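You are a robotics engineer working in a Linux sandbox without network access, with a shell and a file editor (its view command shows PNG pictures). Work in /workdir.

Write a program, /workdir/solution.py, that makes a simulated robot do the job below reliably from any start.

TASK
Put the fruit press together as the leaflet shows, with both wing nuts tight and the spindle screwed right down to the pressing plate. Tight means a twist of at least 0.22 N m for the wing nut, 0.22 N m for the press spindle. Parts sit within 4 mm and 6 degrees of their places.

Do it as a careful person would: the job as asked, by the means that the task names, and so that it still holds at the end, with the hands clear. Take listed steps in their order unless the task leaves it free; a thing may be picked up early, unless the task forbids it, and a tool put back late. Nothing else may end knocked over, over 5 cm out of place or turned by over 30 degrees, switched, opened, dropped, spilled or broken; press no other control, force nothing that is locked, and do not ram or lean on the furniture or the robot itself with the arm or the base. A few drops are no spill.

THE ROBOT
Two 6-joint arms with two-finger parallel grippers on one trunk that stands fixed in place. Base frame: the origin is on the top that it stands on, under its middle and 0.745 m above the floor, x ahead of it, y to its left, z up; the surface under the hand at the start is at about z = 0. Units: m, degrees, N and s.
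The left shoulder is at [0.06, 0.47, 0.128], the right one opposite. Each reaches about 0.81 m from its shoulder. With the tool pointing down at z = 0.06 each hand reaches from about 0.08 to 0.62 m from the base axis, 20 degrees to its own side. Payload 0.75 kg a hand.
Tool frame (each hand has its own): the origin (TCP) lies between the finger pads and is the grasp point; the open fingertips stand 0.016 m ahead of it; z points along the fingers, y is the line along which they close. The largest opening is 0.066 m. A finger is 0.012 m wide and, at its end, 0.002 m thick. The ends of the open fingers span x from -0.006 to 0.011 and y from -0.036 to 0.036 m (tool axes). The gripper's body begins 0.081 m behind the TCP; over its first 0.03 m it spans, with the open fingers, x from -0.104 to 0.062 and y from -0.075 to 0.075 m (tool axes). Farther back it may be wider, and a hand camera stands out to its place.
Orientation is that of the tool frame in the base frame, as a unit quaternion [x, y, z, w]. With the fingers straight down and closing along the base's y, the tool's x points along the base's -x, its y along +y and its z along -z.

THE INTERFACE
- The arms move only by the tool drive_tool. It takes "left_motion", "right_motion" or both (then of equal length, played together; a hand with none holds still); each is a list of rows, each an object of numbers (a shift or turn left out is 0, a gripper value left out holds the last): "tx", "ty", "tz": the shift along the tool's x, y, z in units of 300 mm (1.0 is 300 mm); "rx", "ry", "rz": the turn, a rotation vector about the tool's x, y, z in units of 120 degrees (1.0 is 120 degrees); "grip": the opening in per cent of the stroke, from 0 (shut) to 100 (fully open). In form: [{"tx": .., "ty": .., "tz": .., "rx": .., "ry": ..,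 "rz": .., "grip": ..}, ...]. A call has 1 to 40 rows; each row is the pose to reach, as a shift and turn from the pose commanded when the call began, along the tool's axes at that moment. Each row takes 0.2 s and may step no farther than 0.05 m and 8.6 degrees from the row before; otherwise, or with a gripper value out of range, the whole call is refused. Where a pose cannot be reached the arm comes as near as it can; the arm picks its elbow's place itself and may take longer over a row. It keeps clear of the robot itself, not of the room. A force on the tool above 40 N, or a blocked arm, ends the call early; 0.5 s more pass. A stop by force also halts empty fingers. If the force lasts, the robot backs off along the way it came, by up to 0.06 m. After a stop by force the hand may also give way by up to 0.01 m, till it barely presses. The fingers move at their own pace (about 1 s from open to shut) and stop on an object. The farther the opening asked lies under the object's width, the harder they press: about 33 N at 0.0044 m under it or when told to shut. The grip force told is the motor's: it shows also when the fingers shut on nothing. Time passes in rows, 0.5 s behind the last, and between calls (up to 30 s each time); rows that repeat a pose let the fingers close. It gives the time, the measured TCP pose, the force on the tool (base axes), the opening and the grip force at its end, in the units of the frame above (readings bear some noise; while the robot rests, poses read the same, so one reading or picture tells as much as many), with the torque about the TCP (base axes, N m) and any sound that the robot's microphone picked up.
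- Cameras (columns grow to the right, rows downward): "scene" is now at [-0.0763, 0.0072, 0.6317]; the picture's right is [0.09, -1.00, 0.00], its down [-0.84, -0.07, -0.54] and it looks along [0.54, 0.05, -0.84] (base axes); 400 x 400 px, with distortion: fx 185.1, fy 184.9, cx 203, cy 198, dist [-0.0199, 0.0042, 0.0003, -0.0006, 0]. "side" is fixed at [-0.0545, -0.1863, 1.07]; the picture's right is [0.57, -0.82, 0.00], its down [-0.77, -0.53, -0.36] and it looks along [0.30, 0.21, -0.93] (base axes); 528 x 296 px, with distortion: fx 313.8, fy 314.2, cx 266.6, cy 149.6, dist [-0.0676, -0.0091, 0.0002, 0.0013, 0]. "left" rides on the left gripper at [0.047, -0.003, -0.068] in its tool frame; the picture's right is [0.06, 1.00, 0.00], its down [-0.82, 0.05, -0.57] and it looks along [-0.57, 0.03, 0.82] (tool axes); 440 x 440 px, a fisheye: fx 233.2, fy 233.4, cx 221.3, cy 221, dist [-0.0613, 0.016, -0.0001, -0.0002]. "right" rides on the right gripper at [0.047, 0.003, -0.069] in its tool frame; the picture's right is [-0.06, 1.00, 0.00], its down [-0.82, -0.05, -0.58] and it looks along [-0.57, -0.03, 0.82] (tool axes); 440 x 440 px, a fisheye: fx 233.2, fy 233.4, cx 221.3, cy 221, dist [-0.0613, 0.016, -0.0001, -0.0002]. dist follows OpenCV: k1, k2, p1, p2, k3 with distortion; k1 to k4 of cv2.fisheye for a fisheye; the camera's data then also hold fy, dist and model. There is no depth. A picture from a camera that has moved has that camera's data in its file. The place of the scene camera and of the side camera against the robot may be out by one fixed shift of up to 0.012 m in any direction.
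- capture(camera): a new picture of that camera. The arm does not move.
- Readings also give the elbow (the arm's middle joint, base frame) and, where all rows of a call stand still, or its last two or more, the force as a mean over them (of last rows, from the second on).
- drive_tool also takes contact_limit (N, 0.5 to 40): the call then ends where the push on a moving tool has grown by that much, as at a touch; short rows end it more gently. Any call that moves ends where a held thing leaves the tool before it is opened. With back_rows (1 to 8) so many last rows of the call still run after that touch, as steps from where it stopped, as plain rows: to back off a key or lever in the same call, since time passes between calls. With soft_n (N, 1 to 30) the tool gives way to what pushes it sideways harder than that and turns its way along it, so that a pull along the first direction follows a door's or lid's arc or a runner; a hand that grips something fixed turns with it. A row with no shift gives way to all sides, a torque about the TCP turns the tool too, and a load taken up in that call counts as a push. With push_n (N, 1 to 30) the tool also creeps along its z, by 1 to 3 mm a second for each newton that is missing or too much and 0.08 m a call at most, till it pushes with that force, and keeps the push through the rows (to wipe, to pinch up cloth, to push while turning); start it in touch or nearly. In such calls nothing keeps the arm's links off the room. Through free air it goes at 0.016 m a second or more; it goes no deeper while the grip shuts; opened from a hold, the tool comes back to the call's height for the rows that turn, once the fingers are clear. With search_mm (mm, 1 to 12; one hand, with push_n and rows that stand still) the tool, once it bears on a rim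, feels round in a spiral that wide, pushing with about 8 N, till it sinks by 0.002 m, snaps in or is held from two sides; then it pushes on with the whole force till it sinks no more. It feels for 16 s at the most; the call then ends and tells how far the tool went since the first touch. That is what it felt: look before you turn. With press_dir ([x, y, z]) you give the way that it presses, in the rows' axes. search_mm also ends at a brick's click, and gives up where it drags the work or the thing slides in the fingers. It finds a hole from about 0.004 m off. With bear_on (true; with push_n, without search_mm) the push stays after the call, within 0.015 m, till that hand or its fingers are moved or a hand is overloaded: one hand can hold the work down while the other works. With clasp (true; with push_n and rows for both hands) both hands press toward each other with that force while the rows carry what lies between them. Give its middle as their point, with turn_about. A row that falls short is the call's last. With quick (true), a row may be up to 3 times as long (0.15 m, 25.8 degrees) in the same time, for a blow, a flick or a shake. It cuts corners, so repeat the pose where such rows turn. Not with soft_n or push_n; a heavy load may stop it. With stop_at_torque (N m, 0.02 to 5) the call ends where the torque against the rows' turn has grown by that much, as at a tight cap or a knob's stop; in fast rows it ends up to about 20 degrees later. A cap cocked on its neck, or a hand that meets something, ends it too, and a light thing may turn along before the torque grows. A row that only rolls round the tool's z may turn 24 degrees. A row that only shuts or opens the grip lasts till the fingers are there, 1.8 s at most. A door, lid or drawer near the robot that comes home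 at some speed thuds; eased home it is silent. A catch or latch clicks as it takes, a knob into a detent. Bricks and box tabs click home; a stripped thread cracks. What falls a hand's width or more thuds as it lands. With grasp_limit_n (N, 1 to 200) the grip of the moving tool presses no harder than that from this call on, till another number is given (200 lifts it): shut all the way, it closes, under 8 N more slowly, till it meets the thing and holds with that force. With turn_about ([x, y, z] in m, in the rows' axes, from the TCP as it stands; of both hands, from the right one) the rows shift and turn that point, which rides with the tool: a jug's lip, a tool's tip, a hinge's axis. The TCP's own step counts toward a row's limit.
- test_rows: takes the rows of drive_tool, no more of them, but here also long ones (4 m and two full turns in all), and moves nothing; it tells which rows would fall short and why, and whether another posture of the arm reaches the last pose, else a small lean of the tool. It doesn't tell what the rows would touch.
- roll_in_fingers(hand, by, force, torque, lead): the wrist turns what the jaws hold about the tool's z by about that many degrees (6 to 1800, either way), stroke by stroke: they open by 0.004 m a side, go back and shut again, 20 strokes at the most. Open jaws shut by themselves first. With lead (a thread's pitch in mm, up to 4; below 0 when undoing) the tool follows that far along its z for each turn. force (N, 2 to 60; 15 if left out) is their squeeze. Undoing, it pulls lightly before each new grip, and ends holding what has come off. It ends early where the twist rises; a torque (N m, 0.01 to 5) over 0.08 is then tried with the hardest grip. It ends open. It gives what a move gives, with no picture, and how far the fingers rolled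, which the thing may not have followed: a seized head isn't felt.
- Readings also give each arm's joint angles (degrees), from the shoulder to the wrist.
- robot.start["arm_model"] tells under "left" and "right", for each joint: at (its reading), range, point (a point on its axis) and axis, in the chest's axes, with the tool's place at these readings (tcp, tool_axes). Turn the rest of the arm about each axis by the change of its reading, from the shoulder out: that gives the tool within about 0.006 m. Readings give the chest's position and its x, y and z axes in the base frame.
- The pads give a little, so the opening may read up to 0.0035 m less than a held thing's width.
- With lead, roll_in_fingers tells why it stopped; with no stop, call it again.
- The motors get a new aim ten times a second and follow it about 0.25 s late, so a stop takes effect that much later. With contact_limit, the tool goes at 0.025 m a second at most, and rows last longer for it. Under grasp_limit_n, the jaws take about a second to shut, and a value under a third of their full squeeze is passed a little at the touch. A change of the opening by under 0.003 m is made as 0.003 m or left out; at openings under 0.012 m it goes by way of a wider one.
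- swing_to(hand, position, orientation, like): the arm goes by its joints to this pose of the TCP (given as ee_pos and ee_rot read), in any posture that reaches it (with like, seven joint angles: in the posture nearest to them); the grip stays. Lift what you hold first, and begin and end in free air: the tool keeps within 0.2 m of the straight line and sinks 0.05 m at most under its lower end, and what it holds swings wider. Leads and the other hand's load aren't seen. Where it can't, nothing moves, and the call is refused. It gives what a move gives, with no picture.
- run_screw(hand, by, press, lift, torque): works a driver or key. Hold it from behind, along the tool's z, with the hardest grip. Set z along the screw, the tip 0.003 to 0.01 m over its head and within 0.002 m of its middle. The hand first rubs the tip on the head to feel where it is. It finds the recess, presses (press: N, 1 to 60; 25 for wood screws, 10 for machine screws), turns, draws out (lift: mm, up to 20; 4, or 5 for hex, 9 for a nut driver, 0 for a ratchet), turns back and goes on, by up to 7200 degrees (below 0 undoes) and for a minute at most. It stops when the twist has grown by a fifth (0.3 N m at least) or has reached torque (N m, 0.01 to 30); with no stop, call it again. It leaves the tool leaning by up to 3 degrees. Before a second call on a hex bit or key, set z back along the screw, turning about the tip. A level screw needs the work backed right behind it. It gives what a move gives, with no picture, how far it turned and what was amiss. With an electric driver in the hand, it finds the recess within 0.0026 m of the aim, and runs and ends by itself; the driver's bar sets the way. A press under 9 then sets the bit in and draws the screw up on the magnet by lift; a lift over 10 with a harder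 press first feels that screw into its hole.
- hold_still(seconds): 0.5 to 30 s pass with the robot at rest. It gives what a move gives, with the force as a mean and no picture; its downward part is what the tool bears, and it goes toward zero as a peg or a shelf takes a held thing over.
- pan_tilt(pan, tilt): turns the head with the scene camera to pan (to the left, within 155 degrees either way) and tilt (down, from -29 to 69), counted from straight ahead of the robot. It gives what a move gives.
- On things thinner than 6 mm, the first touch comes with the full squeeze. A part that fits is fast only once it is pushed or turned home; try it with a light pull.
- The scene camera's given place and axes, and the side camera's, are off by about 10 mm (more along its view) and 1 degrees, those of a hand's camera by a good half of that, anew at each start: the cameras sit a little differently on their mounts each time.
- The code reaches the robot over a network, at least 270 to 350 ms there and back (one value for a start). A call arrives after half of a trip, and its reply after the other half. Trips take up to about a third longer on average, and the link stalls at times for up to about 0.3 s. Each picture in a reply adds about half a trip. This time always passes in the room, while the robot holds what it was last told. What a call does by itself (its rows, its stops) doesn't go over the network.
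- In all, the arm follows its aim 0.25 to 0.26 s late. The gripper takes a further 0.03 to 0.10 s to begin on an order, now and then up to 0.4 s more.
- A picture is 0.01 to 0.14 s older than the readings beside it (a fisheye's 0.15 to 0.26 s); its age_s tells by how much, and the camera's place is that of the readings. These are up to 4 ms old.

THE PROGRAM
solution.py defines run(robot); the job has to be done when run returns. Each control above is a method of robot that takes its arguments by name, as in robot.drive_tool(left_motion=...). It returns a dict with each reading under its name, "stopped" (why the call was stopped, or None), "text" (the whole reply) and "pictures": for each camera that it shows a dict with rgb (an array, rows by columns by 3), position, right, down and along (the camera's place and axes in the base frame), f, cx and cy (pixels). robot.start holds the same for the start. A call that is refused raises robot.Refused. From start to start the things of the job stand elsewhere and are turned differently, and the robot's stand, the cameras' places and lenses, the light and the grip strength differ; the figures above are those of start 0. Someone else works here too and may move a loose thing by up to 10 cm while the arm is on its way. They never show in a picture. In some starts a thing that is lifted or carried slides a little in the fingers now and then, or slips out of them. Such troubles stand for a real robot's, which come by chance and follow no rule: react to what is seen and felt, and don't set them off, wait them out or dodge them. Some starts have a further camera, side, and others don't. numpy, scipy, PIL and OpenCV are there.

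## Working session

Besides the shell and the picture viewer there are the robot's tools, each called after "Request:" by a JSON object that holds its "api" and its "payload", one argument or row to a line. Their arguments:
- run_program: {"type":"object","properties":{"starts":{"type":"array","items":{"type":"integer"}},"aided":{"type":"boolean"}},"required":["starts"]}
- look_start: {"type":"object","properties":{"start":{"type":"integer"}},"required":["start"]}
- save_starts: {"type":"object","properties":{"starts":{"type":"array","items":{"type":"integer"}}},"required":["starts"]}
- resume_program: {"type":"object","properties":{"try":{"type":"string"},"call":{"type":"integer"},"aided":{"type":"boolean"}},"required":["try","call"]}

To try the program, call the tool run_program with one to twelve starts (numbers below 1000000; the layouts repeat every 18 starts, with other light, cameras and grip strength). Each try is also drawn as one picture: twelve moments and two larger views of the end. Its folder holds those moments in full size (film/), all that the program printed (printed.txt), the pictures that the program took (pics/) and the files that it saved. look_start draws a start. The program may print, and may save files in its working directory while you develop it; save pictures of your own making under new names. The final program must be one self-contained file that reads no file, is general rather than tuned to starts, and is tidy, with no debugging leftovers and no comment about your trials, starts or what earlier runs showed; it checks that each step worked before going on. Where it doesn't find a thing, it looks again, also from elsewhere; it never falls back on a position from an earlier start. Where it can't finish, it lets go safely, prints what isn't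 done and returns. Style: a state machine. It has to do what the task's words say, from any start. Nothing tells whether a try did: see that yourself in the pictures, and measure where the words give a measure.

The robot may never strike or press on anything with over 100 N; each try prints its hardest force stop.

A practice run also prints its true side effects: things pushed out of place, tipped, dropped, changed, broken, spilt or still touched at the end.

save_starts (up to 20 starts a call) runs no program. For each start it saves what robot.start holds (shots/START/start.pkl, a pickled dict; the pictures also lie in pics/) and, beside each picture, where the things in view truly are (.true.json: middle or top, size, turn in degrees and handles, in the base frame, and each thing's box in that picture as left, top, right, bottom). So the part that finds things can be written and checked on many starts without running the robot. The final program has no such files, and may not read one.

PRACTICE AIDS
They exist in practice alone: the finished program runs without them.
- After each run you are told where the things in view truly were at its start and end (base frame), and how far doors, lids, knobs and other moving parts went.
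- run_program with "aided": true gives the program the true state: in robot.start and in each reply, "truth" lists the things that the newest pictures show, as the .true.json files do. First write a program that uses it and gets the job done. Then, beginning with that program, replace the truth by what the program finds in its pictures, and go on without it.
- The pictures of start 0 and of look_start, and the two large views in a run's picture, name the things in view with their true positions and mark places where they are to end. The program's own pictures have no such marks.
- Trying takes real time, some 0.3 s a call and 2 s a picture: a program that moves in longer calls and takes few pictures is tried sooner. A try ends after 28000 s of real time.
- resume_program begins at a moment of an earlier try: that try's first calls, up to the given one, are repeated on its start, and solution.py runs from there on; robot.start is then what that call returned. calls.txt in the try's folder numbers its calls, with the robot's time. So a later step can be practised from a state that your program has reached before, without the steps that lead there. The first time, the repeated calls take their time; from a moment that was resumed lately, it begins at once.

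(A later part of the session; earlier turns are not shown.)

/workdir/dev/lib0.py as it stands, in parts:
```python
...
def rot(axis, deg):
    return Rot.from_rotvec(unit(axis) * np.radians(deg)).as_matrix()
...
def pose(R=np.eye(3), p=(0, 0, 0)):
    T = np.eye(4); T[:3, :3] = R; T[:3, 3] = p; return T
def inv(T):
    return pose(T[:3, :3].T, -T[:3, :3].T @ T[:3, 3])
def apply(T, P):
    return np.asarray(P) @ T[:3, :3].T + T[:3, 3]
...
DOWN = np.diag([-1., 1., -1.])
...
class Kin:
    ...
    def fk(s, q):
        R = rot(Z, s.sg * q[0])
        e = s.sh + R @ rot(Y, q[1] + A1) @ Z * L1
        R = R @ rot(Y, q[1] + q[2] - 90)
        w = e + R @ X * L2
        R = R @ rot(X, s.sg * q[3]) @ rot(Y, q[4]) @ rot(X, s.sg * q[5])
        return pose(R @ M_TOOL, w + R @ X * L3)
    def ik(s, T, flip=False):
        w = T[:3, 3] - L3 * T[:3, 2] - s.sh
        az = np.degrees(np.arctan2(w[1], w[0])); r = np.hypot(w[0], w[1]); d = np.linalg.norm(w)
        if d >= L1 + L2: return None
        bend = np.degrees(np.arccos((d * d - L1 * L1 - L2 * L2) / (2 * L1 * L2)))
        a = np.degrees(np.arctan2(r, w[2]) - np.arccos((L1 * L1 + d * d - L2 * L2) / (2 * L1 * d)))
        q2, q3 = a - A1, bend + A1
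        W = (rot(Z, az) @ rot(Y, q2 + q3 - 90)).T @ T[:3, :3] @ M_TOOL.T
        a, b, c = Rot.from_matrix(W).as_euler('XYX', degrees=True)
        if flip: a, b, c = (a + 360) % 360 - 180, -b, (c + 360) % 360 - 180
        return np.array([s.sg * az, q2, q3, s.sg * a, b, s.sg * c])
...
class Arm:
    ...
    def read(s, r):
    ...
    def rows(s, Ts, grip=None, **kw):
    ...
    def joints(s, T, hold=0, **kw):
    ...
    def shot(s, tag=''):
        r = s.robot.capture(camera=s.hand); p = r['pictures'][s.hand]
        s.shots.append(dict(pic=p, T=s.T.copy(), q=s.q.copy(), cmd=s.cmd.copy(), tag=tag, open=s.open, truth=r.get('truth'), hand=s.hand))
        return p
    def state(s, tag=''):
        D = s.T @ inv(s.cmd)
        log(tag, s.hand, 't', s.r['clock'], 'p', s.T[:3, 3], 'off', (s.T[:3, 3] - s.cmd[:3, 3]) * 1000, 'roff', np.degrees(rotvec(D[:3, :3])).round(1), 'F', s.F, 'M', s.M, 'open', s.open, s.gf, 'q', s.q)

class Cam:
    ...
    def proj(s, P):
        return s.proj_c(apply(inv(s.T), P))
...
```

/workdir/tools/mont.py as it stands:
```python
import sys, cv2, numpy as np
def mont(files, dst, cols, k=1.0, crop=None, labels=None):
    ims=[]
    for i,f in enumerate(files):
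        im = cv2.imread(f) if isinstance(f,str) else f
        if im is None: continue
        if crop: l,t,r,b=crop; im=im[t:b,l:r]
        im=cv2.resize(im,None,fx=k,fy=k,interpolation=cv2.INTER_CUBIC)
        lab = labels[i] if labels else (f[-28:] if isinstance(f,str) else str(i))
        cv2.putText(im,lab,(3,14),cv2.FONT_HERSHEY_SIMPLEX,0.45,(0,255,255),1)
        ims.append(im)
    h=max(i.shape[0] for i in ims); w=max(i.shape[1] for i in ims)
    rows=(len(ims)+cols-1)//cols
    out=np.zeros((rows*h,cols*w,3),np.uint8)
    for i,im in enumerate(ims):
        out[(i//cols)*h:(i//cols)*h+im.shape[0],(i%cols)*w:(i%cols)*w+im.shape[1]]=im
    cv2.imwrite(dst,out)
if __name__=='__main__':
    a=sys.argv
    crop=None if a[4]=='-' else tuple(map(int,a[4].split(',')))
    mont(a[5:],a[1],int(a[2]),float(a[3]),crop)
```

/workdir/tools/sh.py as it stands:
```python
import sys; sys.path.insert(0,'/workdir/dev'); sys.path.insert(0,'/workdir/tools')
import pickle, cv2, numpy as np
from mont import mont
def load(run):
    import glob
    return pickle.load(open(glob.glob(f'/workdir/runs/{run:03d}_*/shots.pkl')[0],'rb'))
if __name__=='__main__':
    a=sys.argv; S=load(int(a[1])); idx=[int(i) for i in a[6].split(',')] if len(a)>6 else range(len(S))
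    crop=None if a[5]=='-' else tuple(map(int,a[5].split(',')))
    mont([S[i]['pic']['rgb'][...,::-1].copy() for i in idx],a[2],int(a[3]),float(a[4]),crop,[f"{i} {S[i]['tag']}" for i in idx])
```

View /workdir/v/a.png

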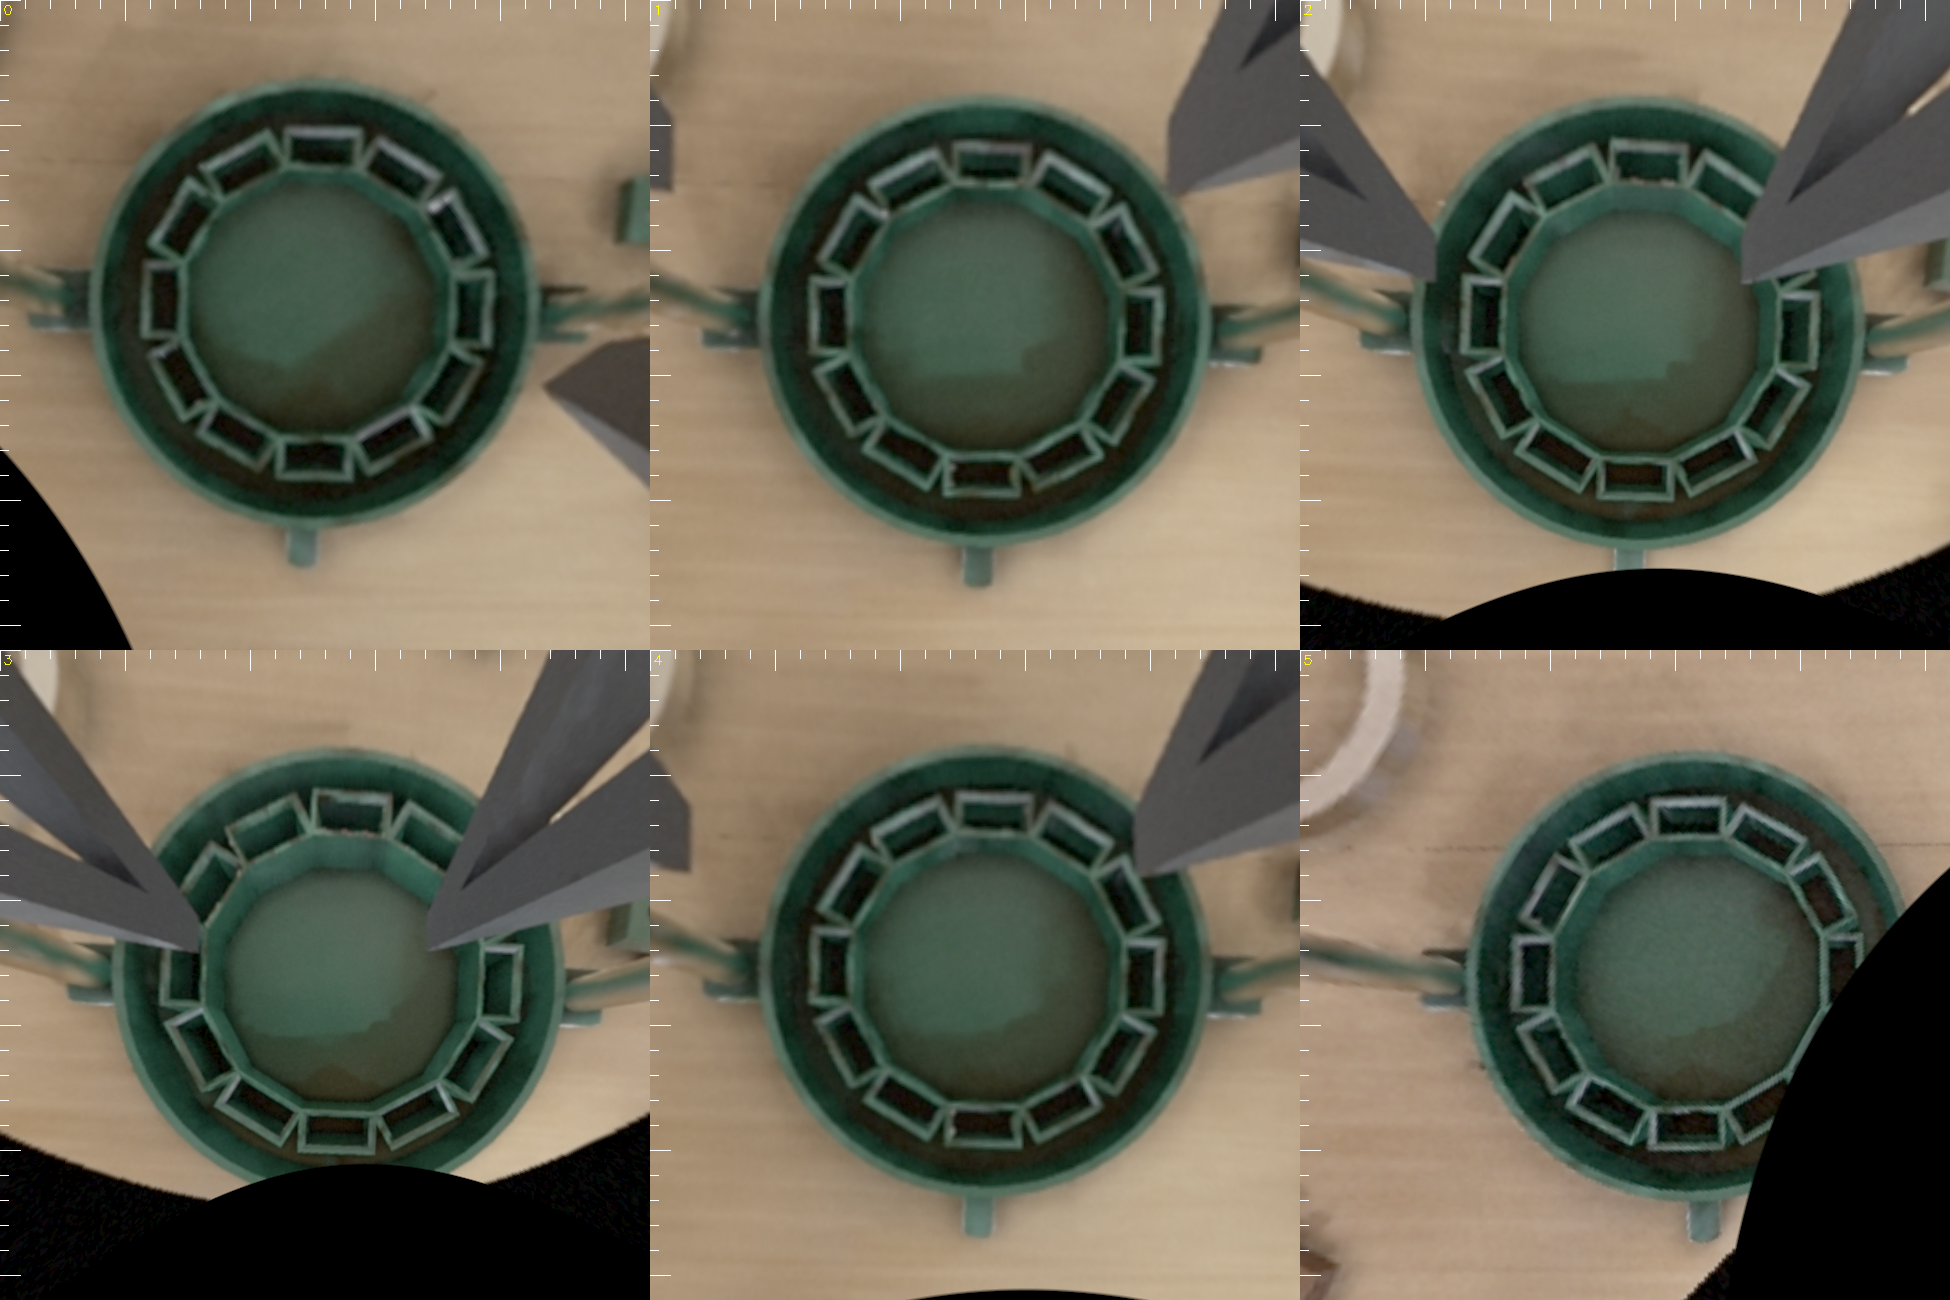

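```bash
cd /workdir; cat > dev/mesh0.py <<'E'

def se3(v):
    return pose(Rot.from_rotvec(v[3:6]).as_matrix(), v[:3])
def lathe(profile, n=48):
    a = np.arange(n) * 2 * np.pi / n
    return np.array([np.c_[r * np.cos(a), r * np.sin(a), np.full(n, z)] for r, z in profile])
def rod(r, z0, z1, n=24):
    return lathe([(0, z0), (r, z0), (r, z1), (0, z1)], n)
def prism(poly, z0, z1):
    p = np.array(poly, float); c = np.tile(p.mean(0), (len(p), 1))
    return np.array([np.c_[q, np.full(len(p), z)] for q, z in ((c, z0), (p, z0), (p, z1), (c, z1))])
def rect(a, b):
    return np.array([[a, b], [-a, b], [-a, -b], [a, -b]]) / 2
def box(a, b, z0, z1):
    return prism(rect(a, b), z0, z1)
def frame(levels):
    return np.array([np.c_[rect(a, b), np.full(4, z)] for a, b, z in levels])

class Mesh:
    """Solids, each a closed grid of rings (counter-clockwise, profile outward then up then inward)."""
    def __init__(s, solids):
        A, B, N1, N2, tri, part = [], [], [], [], [], []
        for k, G in enumerate(solids):
            a, b = G, np.roll(G, -1, 1); d, c = np.roll(a, -1, 0), np.roll(b, -1, 0)
            n = np.cross(c - a, d - b); area = np.linalg.norm(n, axis=-1, keepdims=True); n = n / (area + 1e-15)
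            for p, q, m in ((a, b, np.roll(n, 1, 0)), (d, a, np.roll(n, 1, 1))):
                A.append(p.reshape(-1, 3)); B.append(q.reshape(-1, 3)); N1.append(n.reshape(-1, 3)); N2.append(m.reshape(-1, 3)); part.append(np.full(len(A[-1]), k))
            tri += [np.stack([a, b, c], -2).reshape(-1, 3, 3), np.stack([a, c, d], -2).reshape(-1, 3, 3)]
        A, B, N1, N2, tri, part = map(np.concatenate, (A, B, N1, N2, tri, part))
        s.allA, s.allB = A, B
        keep = (np.linalg.norm(B - A, axis=1) > 1e-6) & (np.einsum('ij,ij->i', np.cross(N1, N2), B - A) > 1e-9)
        s.idx = np.flatnonzero(keep)
        s.A, s.B, s.N1, s.N2, s.part = A[keep], B[keep], N1[keep], N2[keep], part[keep]
        s.sharp = np.einsum('ij,ij->i', s.N1, s.N2) < 0.8
        n = np.cross(tri[:, 1] - tri[:, 0], tri[:, 2] - tri[:, 0]); keep = np.linalg.norm(n, axis=1) > 1e-12
        s.tri, s.tn = tri[keep], n[keep]
    def depth(s, eye, P):
        """Share of the way from eye to each point at which the first face is met (inf for none)."""
        t = s.tri - eye; h = np.einsum('ij,ij->i', s.tn, t[:, 0]); f = h < 0
        t, h, n, D = t[f].astype(np.float32), h[f].astype(np.float32), s.tn[f].astype(np.float32), (P - eye).astype(np.float32)
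        hit = np.ones((len(D), len(t)), bool)
        for i in range(3):
            hit &= D @ np.cross(t[:, i], t[:, (i + 1) % 3]).T <= 0
        i, j = np.nonzero(hit); out = np.full(len(D), np.inf)
        np.minimum.at(out, i, h[j] / np.minimum(np.einsum('ij,ij->i', D[i], n[j]), -1e-20))
        return out
    def edges(s, eye, spacing=0.015):
        d = eye - s.A; dist = np.linalg.norm(d, axis=1)
        c1, c2 = np.einsum('ij,ij->i', d, s.N1) / dist, np.einsum('ij,ij->i', d, s.N2) / dist
        sil = (c1 > 0) != (c2 > 0)
        e = np.flatnonzero(sil | (s.sharp & (c1 > 0) & (c2 > 0)))
        L = np.linalg.norm(np.cross(s.B[e] - s.A[e], d[e]), axis=1) / dist[e] ** 2 / spacing
        cum = np.r_[0, np.cumsum(L)]; u = np.arange(0.5, cum[-1]); k = np.searchsorted(cum, u) - 1
        t = (u - cum[k]) / L[k]; e = e[k]
        P = s.A[e] + t[:, None] * (s.B[e] - s.A[e])
        ok = s.depth(eye, P + 1e-4 * (s.N1[e] + s.N2[e])) > 0.998
        e, t, P = e[ok], t[ok], P[ok]
        D = s.B[e] - s.A[e]; D /= np.linalg.norm(D, axis=1, keepdims=True)
        return dict(P=P, D=D, sil=sil[e], e=e, t=t, part=s.part[e], out=s.N1[e] + s.N2[e], N1=s.N1[e], N2=s.N2[e], c1=c1[e], c2=c2[e])
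E
cat > tools/geo.py <<'E'
import sys; sys.path.insert(0,'/workdir/tools'); sys.path.insert(0,'/workdir/dev')
from sh import load, mont
from lib0 import *
exec(open('/workdir/dev/mesh0.py').read())
from scipy.optimize import least_squares
G=dict(R=.090,Ri=.087,H=.040,H0=.012,Rs=.0625,sa=.031,sb=.018,sai=.027,sbi=.014,Hs=.040,floor=.02,post=.104,pr=.007,ph=.150,sr=.004,sh=.176,lug=.114,lw=.022,lz=.02,sp=.108,spr=.006,spz=.026)
def base(g):
    S=[lathe([(0,g['H0']),(g['R'],g['H0']),(g['R'],g['H']),(g['Ri'],g['H']),(g['Ri'],g['floor']),(0,g['floor'])],72)]
    for k in range(12):
        f=frame([(g['sb'],g['sa'],g['floor']-.001),(g['sb'],g['sa'],g['Hs']),(g['sbi'],g['sai'],g['Hs']),(g['sbi'],g['sai'],g['floor']-.001)])
        S.append((f+[g['Rs'],0,0])@rot(Z,30*k).T)
    for sg in(1,-1):
        S.append(rod(g['pr'],g['lz']-.001,g['ph'])+[0,sg*g['post'],0]); S.append(rod(g['sr'],g['ph']-.001,g['sh'])+[0,sg*g['post'],0])
        S.append(box(g['lw'],g['lug']-.088,g['H0'],g['lz'])+[0,sg*(g['lug']+.088)/2,0])
    S.append(rod(g['spr'],.088,g['sp'])@rot(Y,-90).T+[0,0,g['spz']])
    return S
def draw(c,objs,k=3,crop=None,gam=.65):
    im=(255*(c.rgb/255.)**gam).astype(np.uint8)[...,::-1]; im=cv2.resize(im,None,fx=k,fy=k,interpolation=cv2.INTER_CUBIC)
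    for m,T in objs:
        E=m.edges(apply(inv(T),c.T[:3,3]),.012); u=(c.proj(apply(T,E['P']))+.5)*k-.5
        for p,sl in zip(u,E['sil']):
            if np.all(abs(p)<5000): cv2.circle(im,tuple(int(v*8) for v in p),8,(0,0,255) if sl else (255,128,0),-1,cv2.LINE_AA,3)
    if crop: l,t,r,b=crop; im=im[int(t*k):int(b*k),int(l*k):int(r*k)]
    return im
def fingermask(rgb):
    pass
if __name__=='__main__':
    S=load(4); m=Mesh(base(G)); T=pose(rot(Z,-2),(.311,.061,0))
    t=time.time(); E=m.edges(np.array([0,.02,.2])); print(time.time()-t,len(E['P']),len(m.tri))
    mont([draw(Cam(S[i]['pic']),[(m,T)],2,(0,0,440,300)) for i in (5,6,12,41)],'/workdir/v/a.png',2,1)
E
python3 tools/geo.py
```

```text
0.013012170791625977 1645 1472
```

View /workdir/v/a.png

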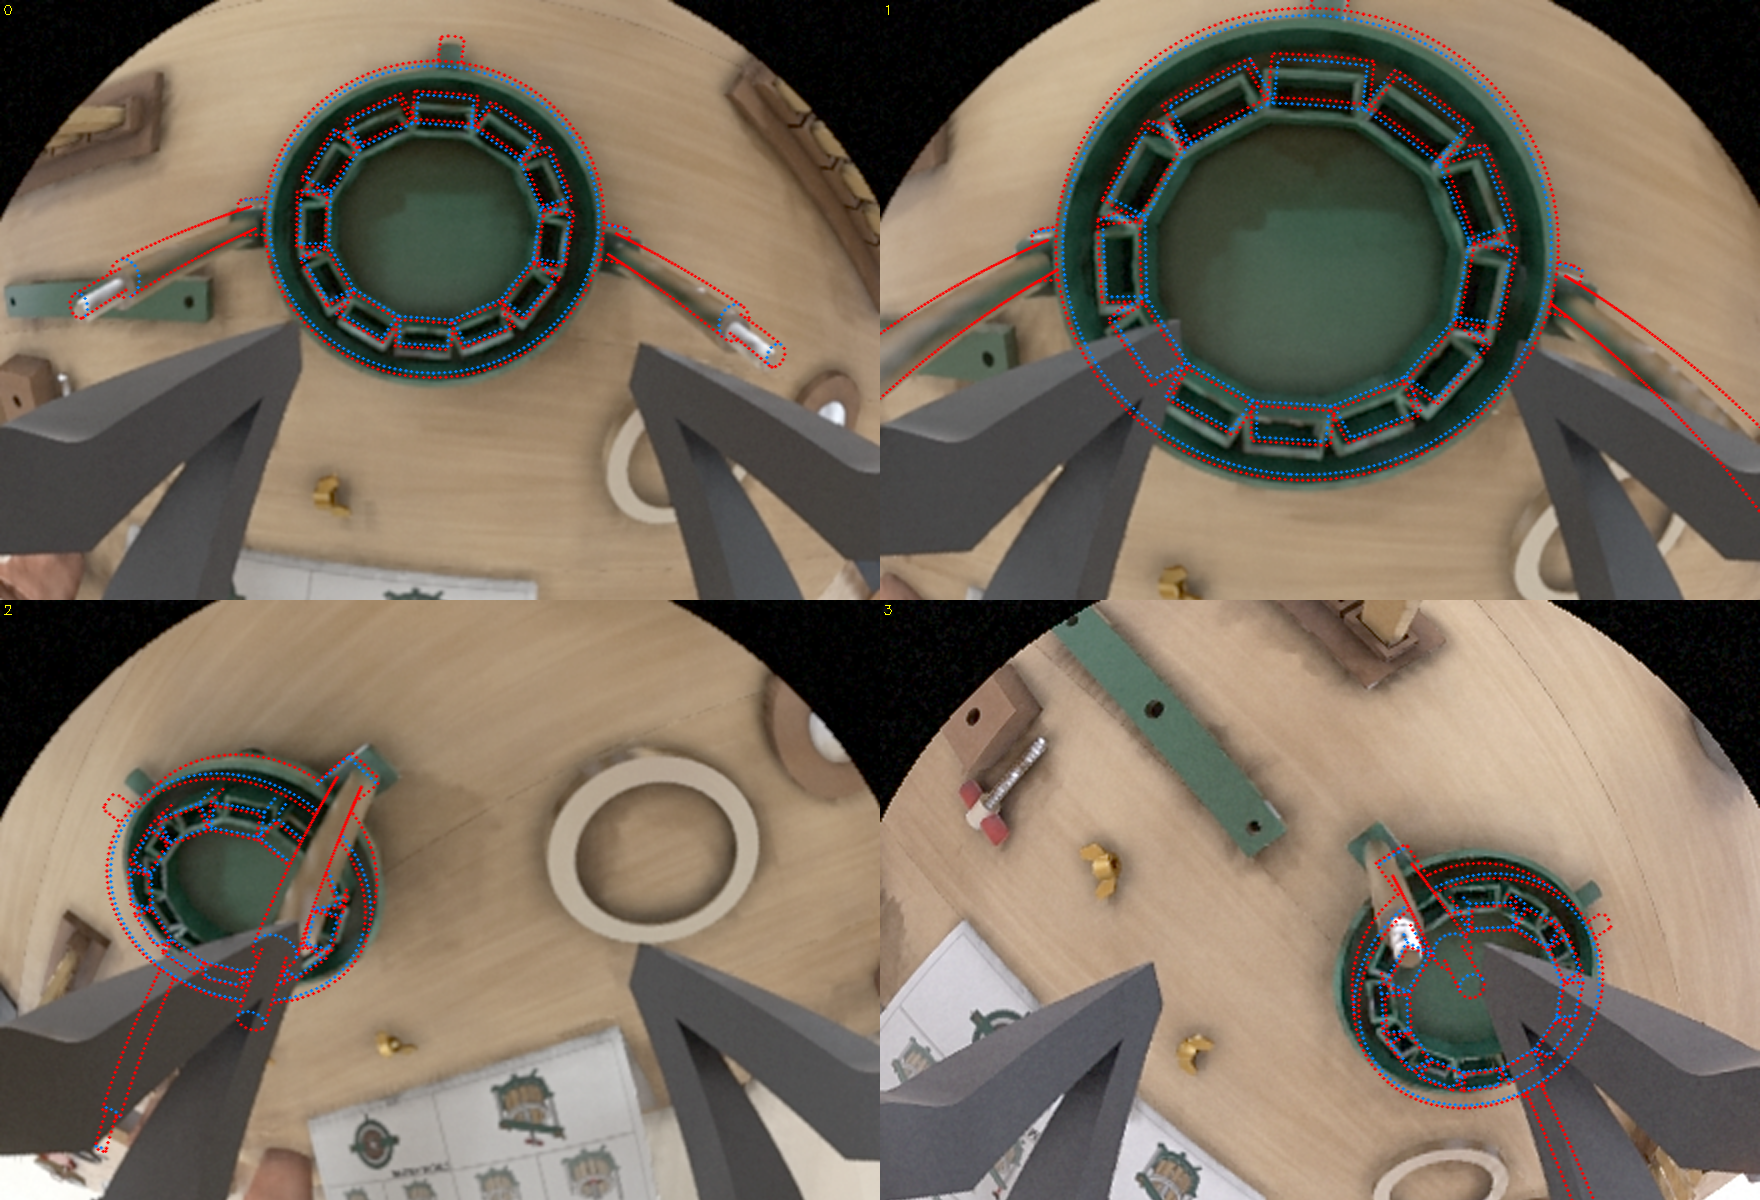

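```bash
cd /workdir; python3 - <<'E'
s=open('dev/lib0.py').read()
s=s.replace("if flip: a, b, c","if flip != (abs(a) > 90): a, b, c")
s+='''
def aim(arm, p, pitch=0, yaw=0, lean=0, az=None):
    """TCP at p; pitch>0 tilts fingers away from shoulder; yaw relative to the reach direction"""
    p = np.array(p, float); d = p - arm.kin.sh
    if az is None: az = np.degrees(np.arctan2(d[1], d[0]))
    return pose(rot(Z, az) @ rot(Y, -pitch) @ rot(X, lean) @ rot(Z, yaw) @ DOWN, p)
'''
open('dev/lib0.py','w').write(s)
E
cat > dev/e2.py <<'E'
def run(robot):
    L, R = Arm(robot, 'left'), Arm(robot, 'right')
    def go(a, T, tag=None):
        r = a.joints(T, hold=3)
        if r is not None and tag:
            a.shot(tag)
    # fingers
    go(L, aim(L, (0.35, 0.33, 0.30), 30), 'f66')
    for g in (0.045, 0.03, 0.015, 0.0, 0.066):
        L.rows([L.cmd] * 6, grip=g); L.state('grip'); L.shot('f%d' % (g * 1000))
    go(R, aim(R, (0.4, -0.33, 0.30), 30), 'f66')
    for g in (0.045, 0.03, 0.015, 0.0, 0.066):
        R.rows([R.cmd] * 6, grip=g); R.shot('f%d' % (g * 1000))
    # look at the left gripper from the right
    go(R, aim(R, (0.35, -0.10, 0.32), 55))
    go(L, aim(L, (0.36, 0.08, 0.27), 10))
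    R.shot('grip'); R.shots[-1]['other'] = L.T.copy()
    go(L, aim(L, (0.36, 0.08, 0.27), 10, 60)); R.shot('grip'); R.shots[-1]['other'] = L.T.copy()
    go(L, aim(L, (0.36, 0.08, 0.27), 10, 150)); R.shot('grip'); R.shots[-1]['other'] = L.T.copy()
    go(L, aim(L, (0.35, 0.33, 0.30), 10))
    # base from the side
    go(R, aim(R, (0.30, -0.10, 0.24), 55), 'side')
    go(R, aim(R, (0.29, -0.10, 0.18), 55), 'side')
    go(R, aim(R, (0.42, -0.07, 0.18), 55), 'side')
    go(R, aim(R, (0.42, -0.07, 0.05), 55), 'side')
    go(R, aim(R, (0.50, -0.06, 0.03), 50), 'side')
    go(R, aim(R, (0.42, -0.07, 0.22), 30))
    go(R, aim(R, (0.18, 0.0, 0.25), 30), 'base')
    go(R, aim(R, (0.18, 0.03, 0.15), 30, 60), 'base')
    go(R, aim(R, (0.18, 0.0, 0.25), 30))
    go(R, aim(R, (0.35, -0.3, 0.25), 0))
    go(L, aim(L, (0.38, 0.25, 0.22), 45), 'side')
    go(L, aim(L, (0.40, 0.20, 0.10), 50), 'side')
    go(L, aim(L, (0.40, 0.20, 0.22), 30))
    go(L, aim(L, (0.35, 0.42, 0.22), 30), 'plate')
    go(L, aim(L, (0.37, 0.42, 0.16), 30), 'plate')
    go(L, aim(L, (0.35, 0.33, 0.25), 0))
    # friction
    rng = np.random.default_rng(0); D = []
    for a, p, pit in ((L, (0.33, 0.12, 0.24), 10), (R, (0.33, -0.02, 0.26), 20), (R, (0.3, -0.3, 0.2), 0)):
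        go(a, aim(a, p, pit)); q0 = a.kin.ik(a.cmd); q = q0.copy()
        for i in range(50):
            if i % 10 == 0: sg = rng.choice([-1, 1], 6); q = q0 + sg * 0
            q = q + sg * rng.uniform(0.1, 0.7, 6) * (1 if i % 10 < 5 else -1)
            a.rows([a.kin.fk(q)] * 2); D.append((a.hand, 'm', a.r['clock'], q.copy(), a.q.copy(), a.T.copy(), a.F, a.M))
            if i % 5 == 4:
                for sec in (0.5, 3):
                    a.read(robot.hold_still(seconds=sec)); D.append((a.hand, 'h', a.r['clock'], q.copy(), a.q.copy(), a.T.copy(), a.F, a.M))
        go(a, aim(a, (0.35, 0.33 * -a.kin.sg, 0.25), 0))
    pickle.dump(D, open('fric.pkl', 'wb'))
    pickle.dump(L.shots + R.shots, open('shots.pkl', 'wb'))
E
cat dev/lib0.py dev/e2.py > solution.py
```

```text
(no output)
```

Request:
{"api": "run_program", "payload": {
  "starts": [0]
}}

```text
start 0: the program ran to its end; ended at 456 s after 275 calls; force stops 2, the hardest at 45 N; side effects: none; picture: runs/005_start0/film.png
truly, at the start (base frame, m): press stave middle [0.261, 0.44, 0.06], turned -116.0 degrees; press stave middle [0.244, 0.404, 0.06], turned -116.0 degrees; press stave middle [0.226, 0.368, 0.06], turned -116.0 degrees; press stave middle [0.208, 0.332, 0.06], turned -116.0 degrees; press stave middle [0.191, 0.296, 0.06], turned -116.0 degrees; press stave middle [0.173, 0.26, 0.06], turned -116.0 degrees; press stave middle [0.23, -0.162, 0.06], turned -90.0 degrees; press stave middle [0.23, -0.202, 0.06], turned -90.0 degrees; press stave middle [0.23, -0.242, 0.06], turned -90.0 degrees; press stave middle [0.23, -0.282, 0.06], turned -90.0 degrees; press stave middle [0.23, -0.322, 0.06], turned -90.0 degrees; press stave middle [0.23, -0.362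, 0.06], turned -90.0 degrees; press hoop middle [0.461, 0.261, 0.007], turned -92.0 degrees; pressing plate middle [0.414, 0.414, 0.056], turned -102.0 degrees; press beam middle [0.36, -0.215, 0.006], turned -95.0 degrees; wing nut middle [0.528, -0.016, 0.009], turned -164.0 degrees
truly, at the end (base frame, m): press stave middle [0.261, 0.44, 0.06], turned -116.0 degrees; press stave middle [0.244, 0.404, 0.06], turned -116.0 degrees; press stave middle [0.226, 0.368, 0.06], turned -116.0 degrees; press stave middle [0.208, 0.332, 0.06], turned -116.0 degrees; press stave middle [0.191, 0.296, 0.06], turned -116.0 degrees; press stave middle [0.173, 0.26, 0.06], turned -116.0 degrees; press stave middle [0.23, -0.162, 0.06], turned -90.0 degrees; press stave middle [0.23, -0.202, 0.06], turned -90.0 degrees; press stave middle [0.23, -0.242, 0.06], turned -90.0 degrees; press stave middle [0.23, -0.282, 0.06], turned -90.0 degrees; press stave middle [0.23, -0.322, 0.06], turned -90.0 degrees; press stave middle [0.23, -0.362, 0.06], turned -90.0 degrees; press hoop middle [0.461, 0.261, 0.007], turned -92.0 degrees; pressing plate middle [0.414, 0.414, 0.056], turned -102.0 degrees; press beam middle [0.36, -0.215, 0.006], turned -95.0 degrees; wing nut middle [0.528, -0.016, 0.009], turned -164.0 degrees
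```

```bash
cd /workdir; cut -c1-200 runs/005_start0/log.txt | grep -v '^grip' ; grep -o 'open.*q' runs/005_start0/log.txt;  python3 tools/sh.py 5 v/a.png 7 0.64 -; python3 - <<'E'
import sys; sys.path.insert(0,'dev')
from lib0 import *
D=pickle.load(open('runs/005_start0/fric.pkl','rb'))
for d in D[:30]:
    qm=Kin(d[0]).ik(d[5])
    print(d[1],d[2],' '.join('%6.2f'%v for v in d[3]-D[0][3]),'|',' '.join('%6.2f'%v for v in qm-D[0][3]),'|',' '.join('%5.2f'%v for v in d[3]-qm))
E
```

```text
STOP right stopped in row 5 (right hand): the force on the tool passed its limit at 45 N (the readings are from after the stop); the commanded pose is now the measured one
STOP right stopped in row 3 (right hand): the force on the tool passed its limit at 40 N (the readings are from after the stop); the commanded pose is now the measured one
open 0.0451 0.0 q
open 0.03 0.0 q
open 0.0151 0.0 q
open 0.0 25.7 q
open 0.0656 0.0 q
m 101.5   0.00   0.00   0.00   0.00   0.00   0.00 |  -0.16   0.68  -1.45  -0.12   0.78   0.22 |  0.16 -0.68  1.45  0.12 -0.78 -0.22
m 102.8   0.66   0.59   0.10  -0.61  -0.12  -0.54 |   0.29   1.56  -1.44  -0.49   0.96  -0.19 |  0.37 -0.97  1.54 -0.12 -1.08 -0.35
m 104.0   0.87   1.21   0.53  -0.89  -0.47  -0.65 |   0.42   2.12  -1.05  -0.80   0.42  -0.30 |  0.45 -0.91  1.58 -0.09 -0.90 -0.36
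m 105.2   1.04   1.71   1.01  -1.36  -0.80  -1.35 |   0.75   2.31  -0.19  -1.39  -0.33  -1.15 |  0.30 -0.60  1.21  0.02 -0.48 -0.20
m 106.5   1.73   2.22   1.51  -1.88  -1.14  -1.53 |   1.42   3.06  -0.06  -1.99  -0.29  -1.35 |  0.31 -0.84  1.56  0.12 -0.84 -0.18
h 107.8   1.73   2.22   1.51  -1.88  -1.14  -1.53 |   1.43   3.05   0.04  -1.99  -0.37  -1.34 |  0.30 -0.83  1.47  0.12 -0.76 -0.20
h 111.6   1.73   2.22   1.51  -1.88  -1.14  -1.53 |   1.43   3.10   0.07  -1.94  -0.35  -1.45 |  0.30 -0.88  1.43  0.06 -0.78 -0.09
m 112.9   1.20   1.81   1.22  -1.49  -0.50  -0.87 |   1.42   3.20  -0.03  -1.89   0.01  -1.37 | -0.22 -1.39  1.25  0.41 -0.52  0.49
m 114.2   0.88   1.36   0.93  -1.03  -0.20  -0.54 |   1.34   3.16  -0.05  -1.47   0.49  -0.55 | -0.46 -1.80  0.97  0.44 -0.69  0.01
m 115.4   0.25   1.13   0.45  -0.88   0.40   0.03 |   0.66   3.00   0.08  -1.24   0.68  -0.32 | -0.42 -1.87  0.38  0.37 -0.28  0.35
m 116.6   0.00   0.50   0.32  -0.58   0.59   0.40 |   0.40   2.53  -0.46  -0.90   1.38   0.25 | -0.39 -2.02  0.78  0.32 -0.79  0.15
m 117.9  -0.57   0.26   0.19  -0.23   0.81   0.56 |  -0.26   2.24  -0.41  -0.55   1.47   0.25 | -0.32 -1.97  0.60  0.32 -0.66  0.31
h 119.2  -0.57   0.26   0.19  -0.23   0.81   0.56 |  -0.27   2.25  -0.53  -0.55   1.57   0.24 | -0.30 -1.99  0.71  0.32 -0.76  0.32
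h 123.1  -0.57   0.26   0.19  -0.23   0.81   0.56 |  -0.32   2.23  -0.70  -0.49   1.61   0.18 | -0.25 -1.97  0.88  0.26 -0.80  0.38
m 124.3   0.11   0.08  -0.33   0.30   1.02   1.08 |  -0.25   1.84  -0.67  -0.12   1.52   0.86 |  0.36 -1.76  0.34  0.42 -0.50  0.23
m 125.6   0.47   0.75   0.07  -0.05   1.49   1.78 |   0.03   1.81  -0.69  -0.05   1.77   1.13 |  0.45 -1.06  0.76 -0.00 -0.28  0.65
m 126.9   1.14   1.13   0.63  -0.45   1.90   2.35 |   0.87   1.85  -0.07  -0.70   2.06   2.05 |  0.27 -0.72  0.69  0.25 -0.15  0.30
m 128.2   1.49   1.67   1.15  -1.11   2.07   2.89 |   1.28   2.21  -0.01  -1.28   2.58   2.36 |  0.22 -0.54  1.16  0.16 -0.51  0.53
m 129.4   2.15   2.35   1.26  -1.73   2.76   3.56 |   1.73   3.01   0.15  -1.79   3.18   3.09 |  0.42 -0.66  1.11  0.06 -0.42  0.48
h 130.7   2.15   2.35   1.26  -1.73   2.76   3.56 |   1.74   3.00   0.21  -1.79   3.14   3.10 |  0.41 -0.65  1.05  0.06 -0.38  0.46
h 134.6   2.15   2.35   1.26  -1.73   2.76   3.56 |   1.80   2.97   0.33  -1.89   3.11   3.17 |  0.35 -0.62  0.93  0.16 -0.35  0.40
m 135.9   1.96   1.66   0.63  -1.14   2.37   3.32 |   1.75   3.03   0.24  -1.54   2.81   3.21 |  0.21 -1.37  0.38  0.41 -0.44  0.12
m 137.1   1.38   1.01   0.37  -0.71   2.01   2.66 |   1.82   3.00  -0.19  -1.05   2.75   3.27 | -0.45 -1.99  0.56  0.34 -0.74 -0.60
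m 138.3   1.25   0.47  -0.10  -0.60   1.48   2.56 |   1.66   2.46  -0.55  -0.99   2.05   3.20 | -0.41 -1.99  0.45  0.40 -0.58 -0.65
m 139.6   0.70   0.06  -0.76  -0.46   0.87   2.42 |   1.01   1.77  -0.87  -0.55   1.30   2.39 | -0.31 -1.70  0.11  0.09 -0.43  0.03
m 140.8   0.39  -0.30  -1.44  -0.02   0.62   2.17 |   0.76   1.55  -1.85  -0.25   1.31   2.43 | -0.36 -1.84  0.42  0.23 -0.69 -0.26
h 142.1   0.39  -0.30  -1.44  -0.02   0.62   2.17 |   0.73   1.44  -1.85  -0.20   1.25   2.40 | -0.34 -1.74  0.41  0.18 -0.64 -0.23
h 145.9   0.39  -0.30  -1.44  -0.02   0.62   2.17 |   0.72   1.39  -1.98  -0.20   1.18   2.39 | -0.33 -1.69  0.54  0.18 -0.56 -0.22
m 147.2  -0.38  -0.14  -1.08  -0.12   0.10   0.15 |   0.01   1.34  -1.94  -0.26   0.92   0.55 | -0.39 -1.48  0.86  0.14 -0.82 -0.39
m 148.4  -0.73   0.45  -1.56  -0.80  -0.22  -0.28 |  -0.37   1.33  -1.95  -0.91   0.27   0.14 | -0.36 -0.87  0.40  0.11 -0.49 -0.41
```

View /workdir/v/a.png

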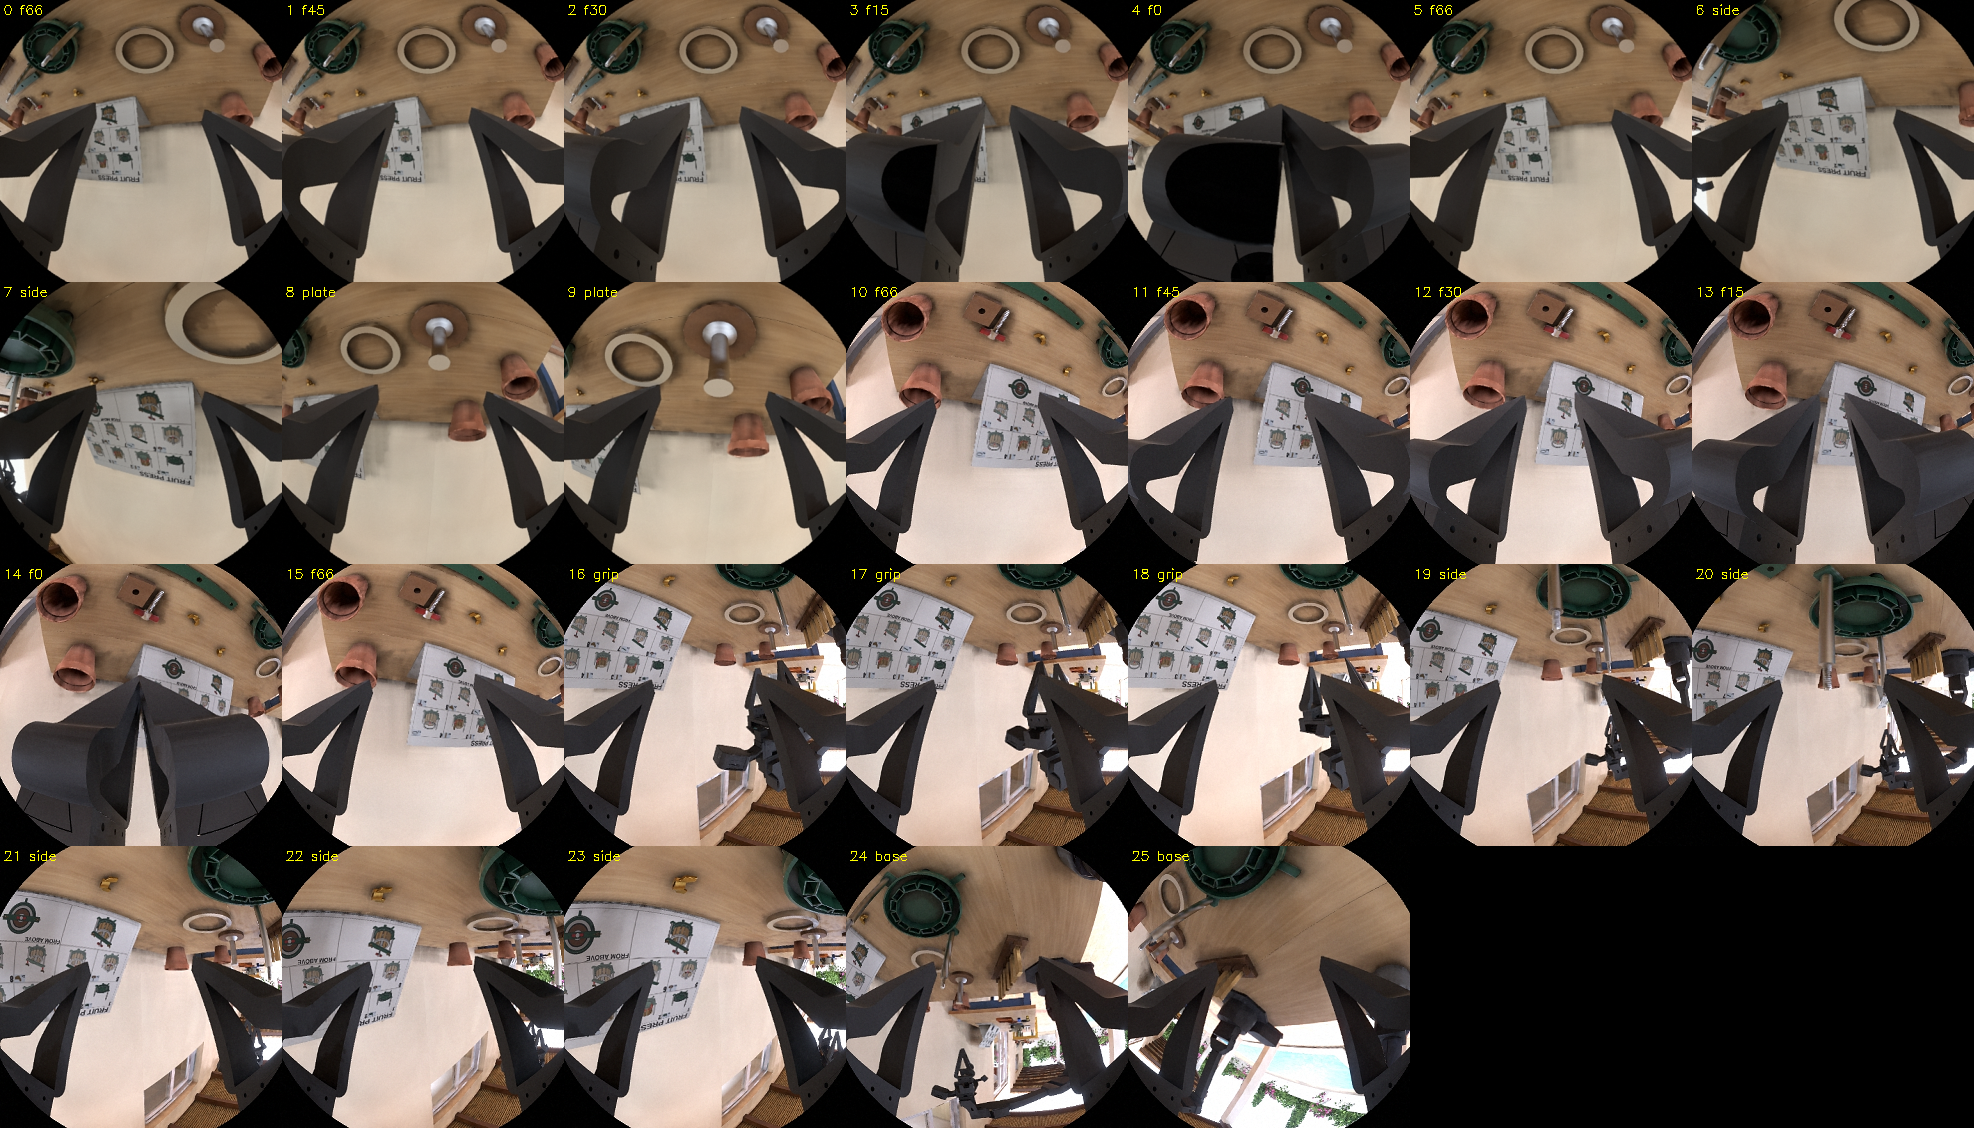

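```bash
cd /workdir; python3 - <<'E'
import sys; sys.path.insert(0,'dev')
from lib0 import *
D=pickle.load(open('runs/005_start0/fric.pkl','rb'))
W=1800;H=170
img=np.full((H*6,W,3),255,np.uint8)
for b in range(3):
    d=D[70*b:70*b+70]; c=np.array([x[3] for x in d]); m=np.array([x[4] for x in d]); 
    ik=np.array([Kin(x[0]).ik(x[5]) for x in d])
    print('raw-ik sd',(m-ik).std(0).round(2),'mean',(m-ik).mean(0).round(2),'q',m[0])
    dm=np.diff(m,axis=0); e=(c-m)[1:]
    for j in range(6):
        up=dm[:,j]>.25; dn=dm[:,j]<-.25
        print('  j',j+1,'up %.2f+-%.2f dn %.2f+-%.2f'%(e[up,j].mean(),e[up,j].std(),e[dn,j].mean(),e[dn,j].std()), 'range',e[:,j].min().round(2),e[:,j].max().round(2))
        o=c[:,j].mean(); off=(c-m)[:,j].mean()
        for arr,col in((c[:,j]-o,(0,0,255)),(m[:,j]-o+off,(255,0,0))):
            pts=np.c_[b*600+10+np.arange(70)*8.3,j*H+H/2-arr*28].astype(np.int32); cv2.polylines(img,[pts],False,col,1,cv2.LINE_AA)
            for p in pts: cv2.circle(img,tuple(p),2,col,-1)
cv2.imwrite('v/a.png',img)
E
```

```text
raw-ik sd [0.04 0.04 0.06 0.06 0.07 0.07] mean [ 0.    0.01 -0.02  0.01  0.05 -0.04] q [52.3 10.8 75.3 -0.6 84.7 -0.2]
  j 1 up 0.34+-0.11 dn -0.34+-0.08 range -0.49 0.55
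  j 2 up -0.72+-0.16 dn -1.76+-0.16 range -2.06 -0.43
  j 3 up 1.10+-0.24 dn 0.54+-0.16 range 0.18 1.58
  j 4 up 0.35+-0.11 dn 0.09+-0.10 range -0.1 0.52
  j 5 up -0.57+-0.16 dn -0.70+-0.21 range -1.14 -0.22
  j 6 up 0.38+-0.15 dn -0.23+-0.15 range -0.56 0.65
raw-ik sd [0.04 0.06 0.09 0.06 0.09 0.06] mean [-0.01  0.01 -0.02  0.01  0.04 -0.05] q [59.7 20.1 58.4 -0.2 81.   0. ]
  j 1 up -0.28+-0.09 dn -0.90+-0.13 range -1.16 -0.0
  j 2 up 1.02+-0.11 dn -0.21+-0.15 range -0.53 1.27
  j 3 up -0.73+-0.28 dn -1.50+-0.31 range -2.03 -0.21
  j 4 up 0.75+-0.15 dn 0.57+-0.12 range 0.3 1.09
  j 5 up 0.28+-0.16 dn 0.26+-0.16 range -0.27 1.03
  j 6 up 0.14+-0.14 dn -0.27+-0.10 range -0.62 0.46
raw-ik sd [0.05 0.05 0.05 0.05 0.05 0.07] mean [ 0.    0.02 -0.02  0.    0.04 -0.04] q [ 34.7 -12.6 109.3   0.6  82.9  -0.9]
  j 1 up 0.30+-0.08 dn -0.40+-0.10 range -0.59 0.47
  j 2 up 1.26+-0.11 dn 0.44+-0.09 range 0.22 1.46
  j 3 up -0.35+-0.13 dn -1.27+-0.11 range -1.66 -0.03
  j 4 up 0.08+-0.10 dn -0.13+-0.15 range -0.49 0.23
  j 5 up 0.48+-0.16 dn 0.37+-0.15 range 0.01 0.84
  j 6 up 0.52+-0.17 dn 0.08+-0.16 range -0.27 0.93
```

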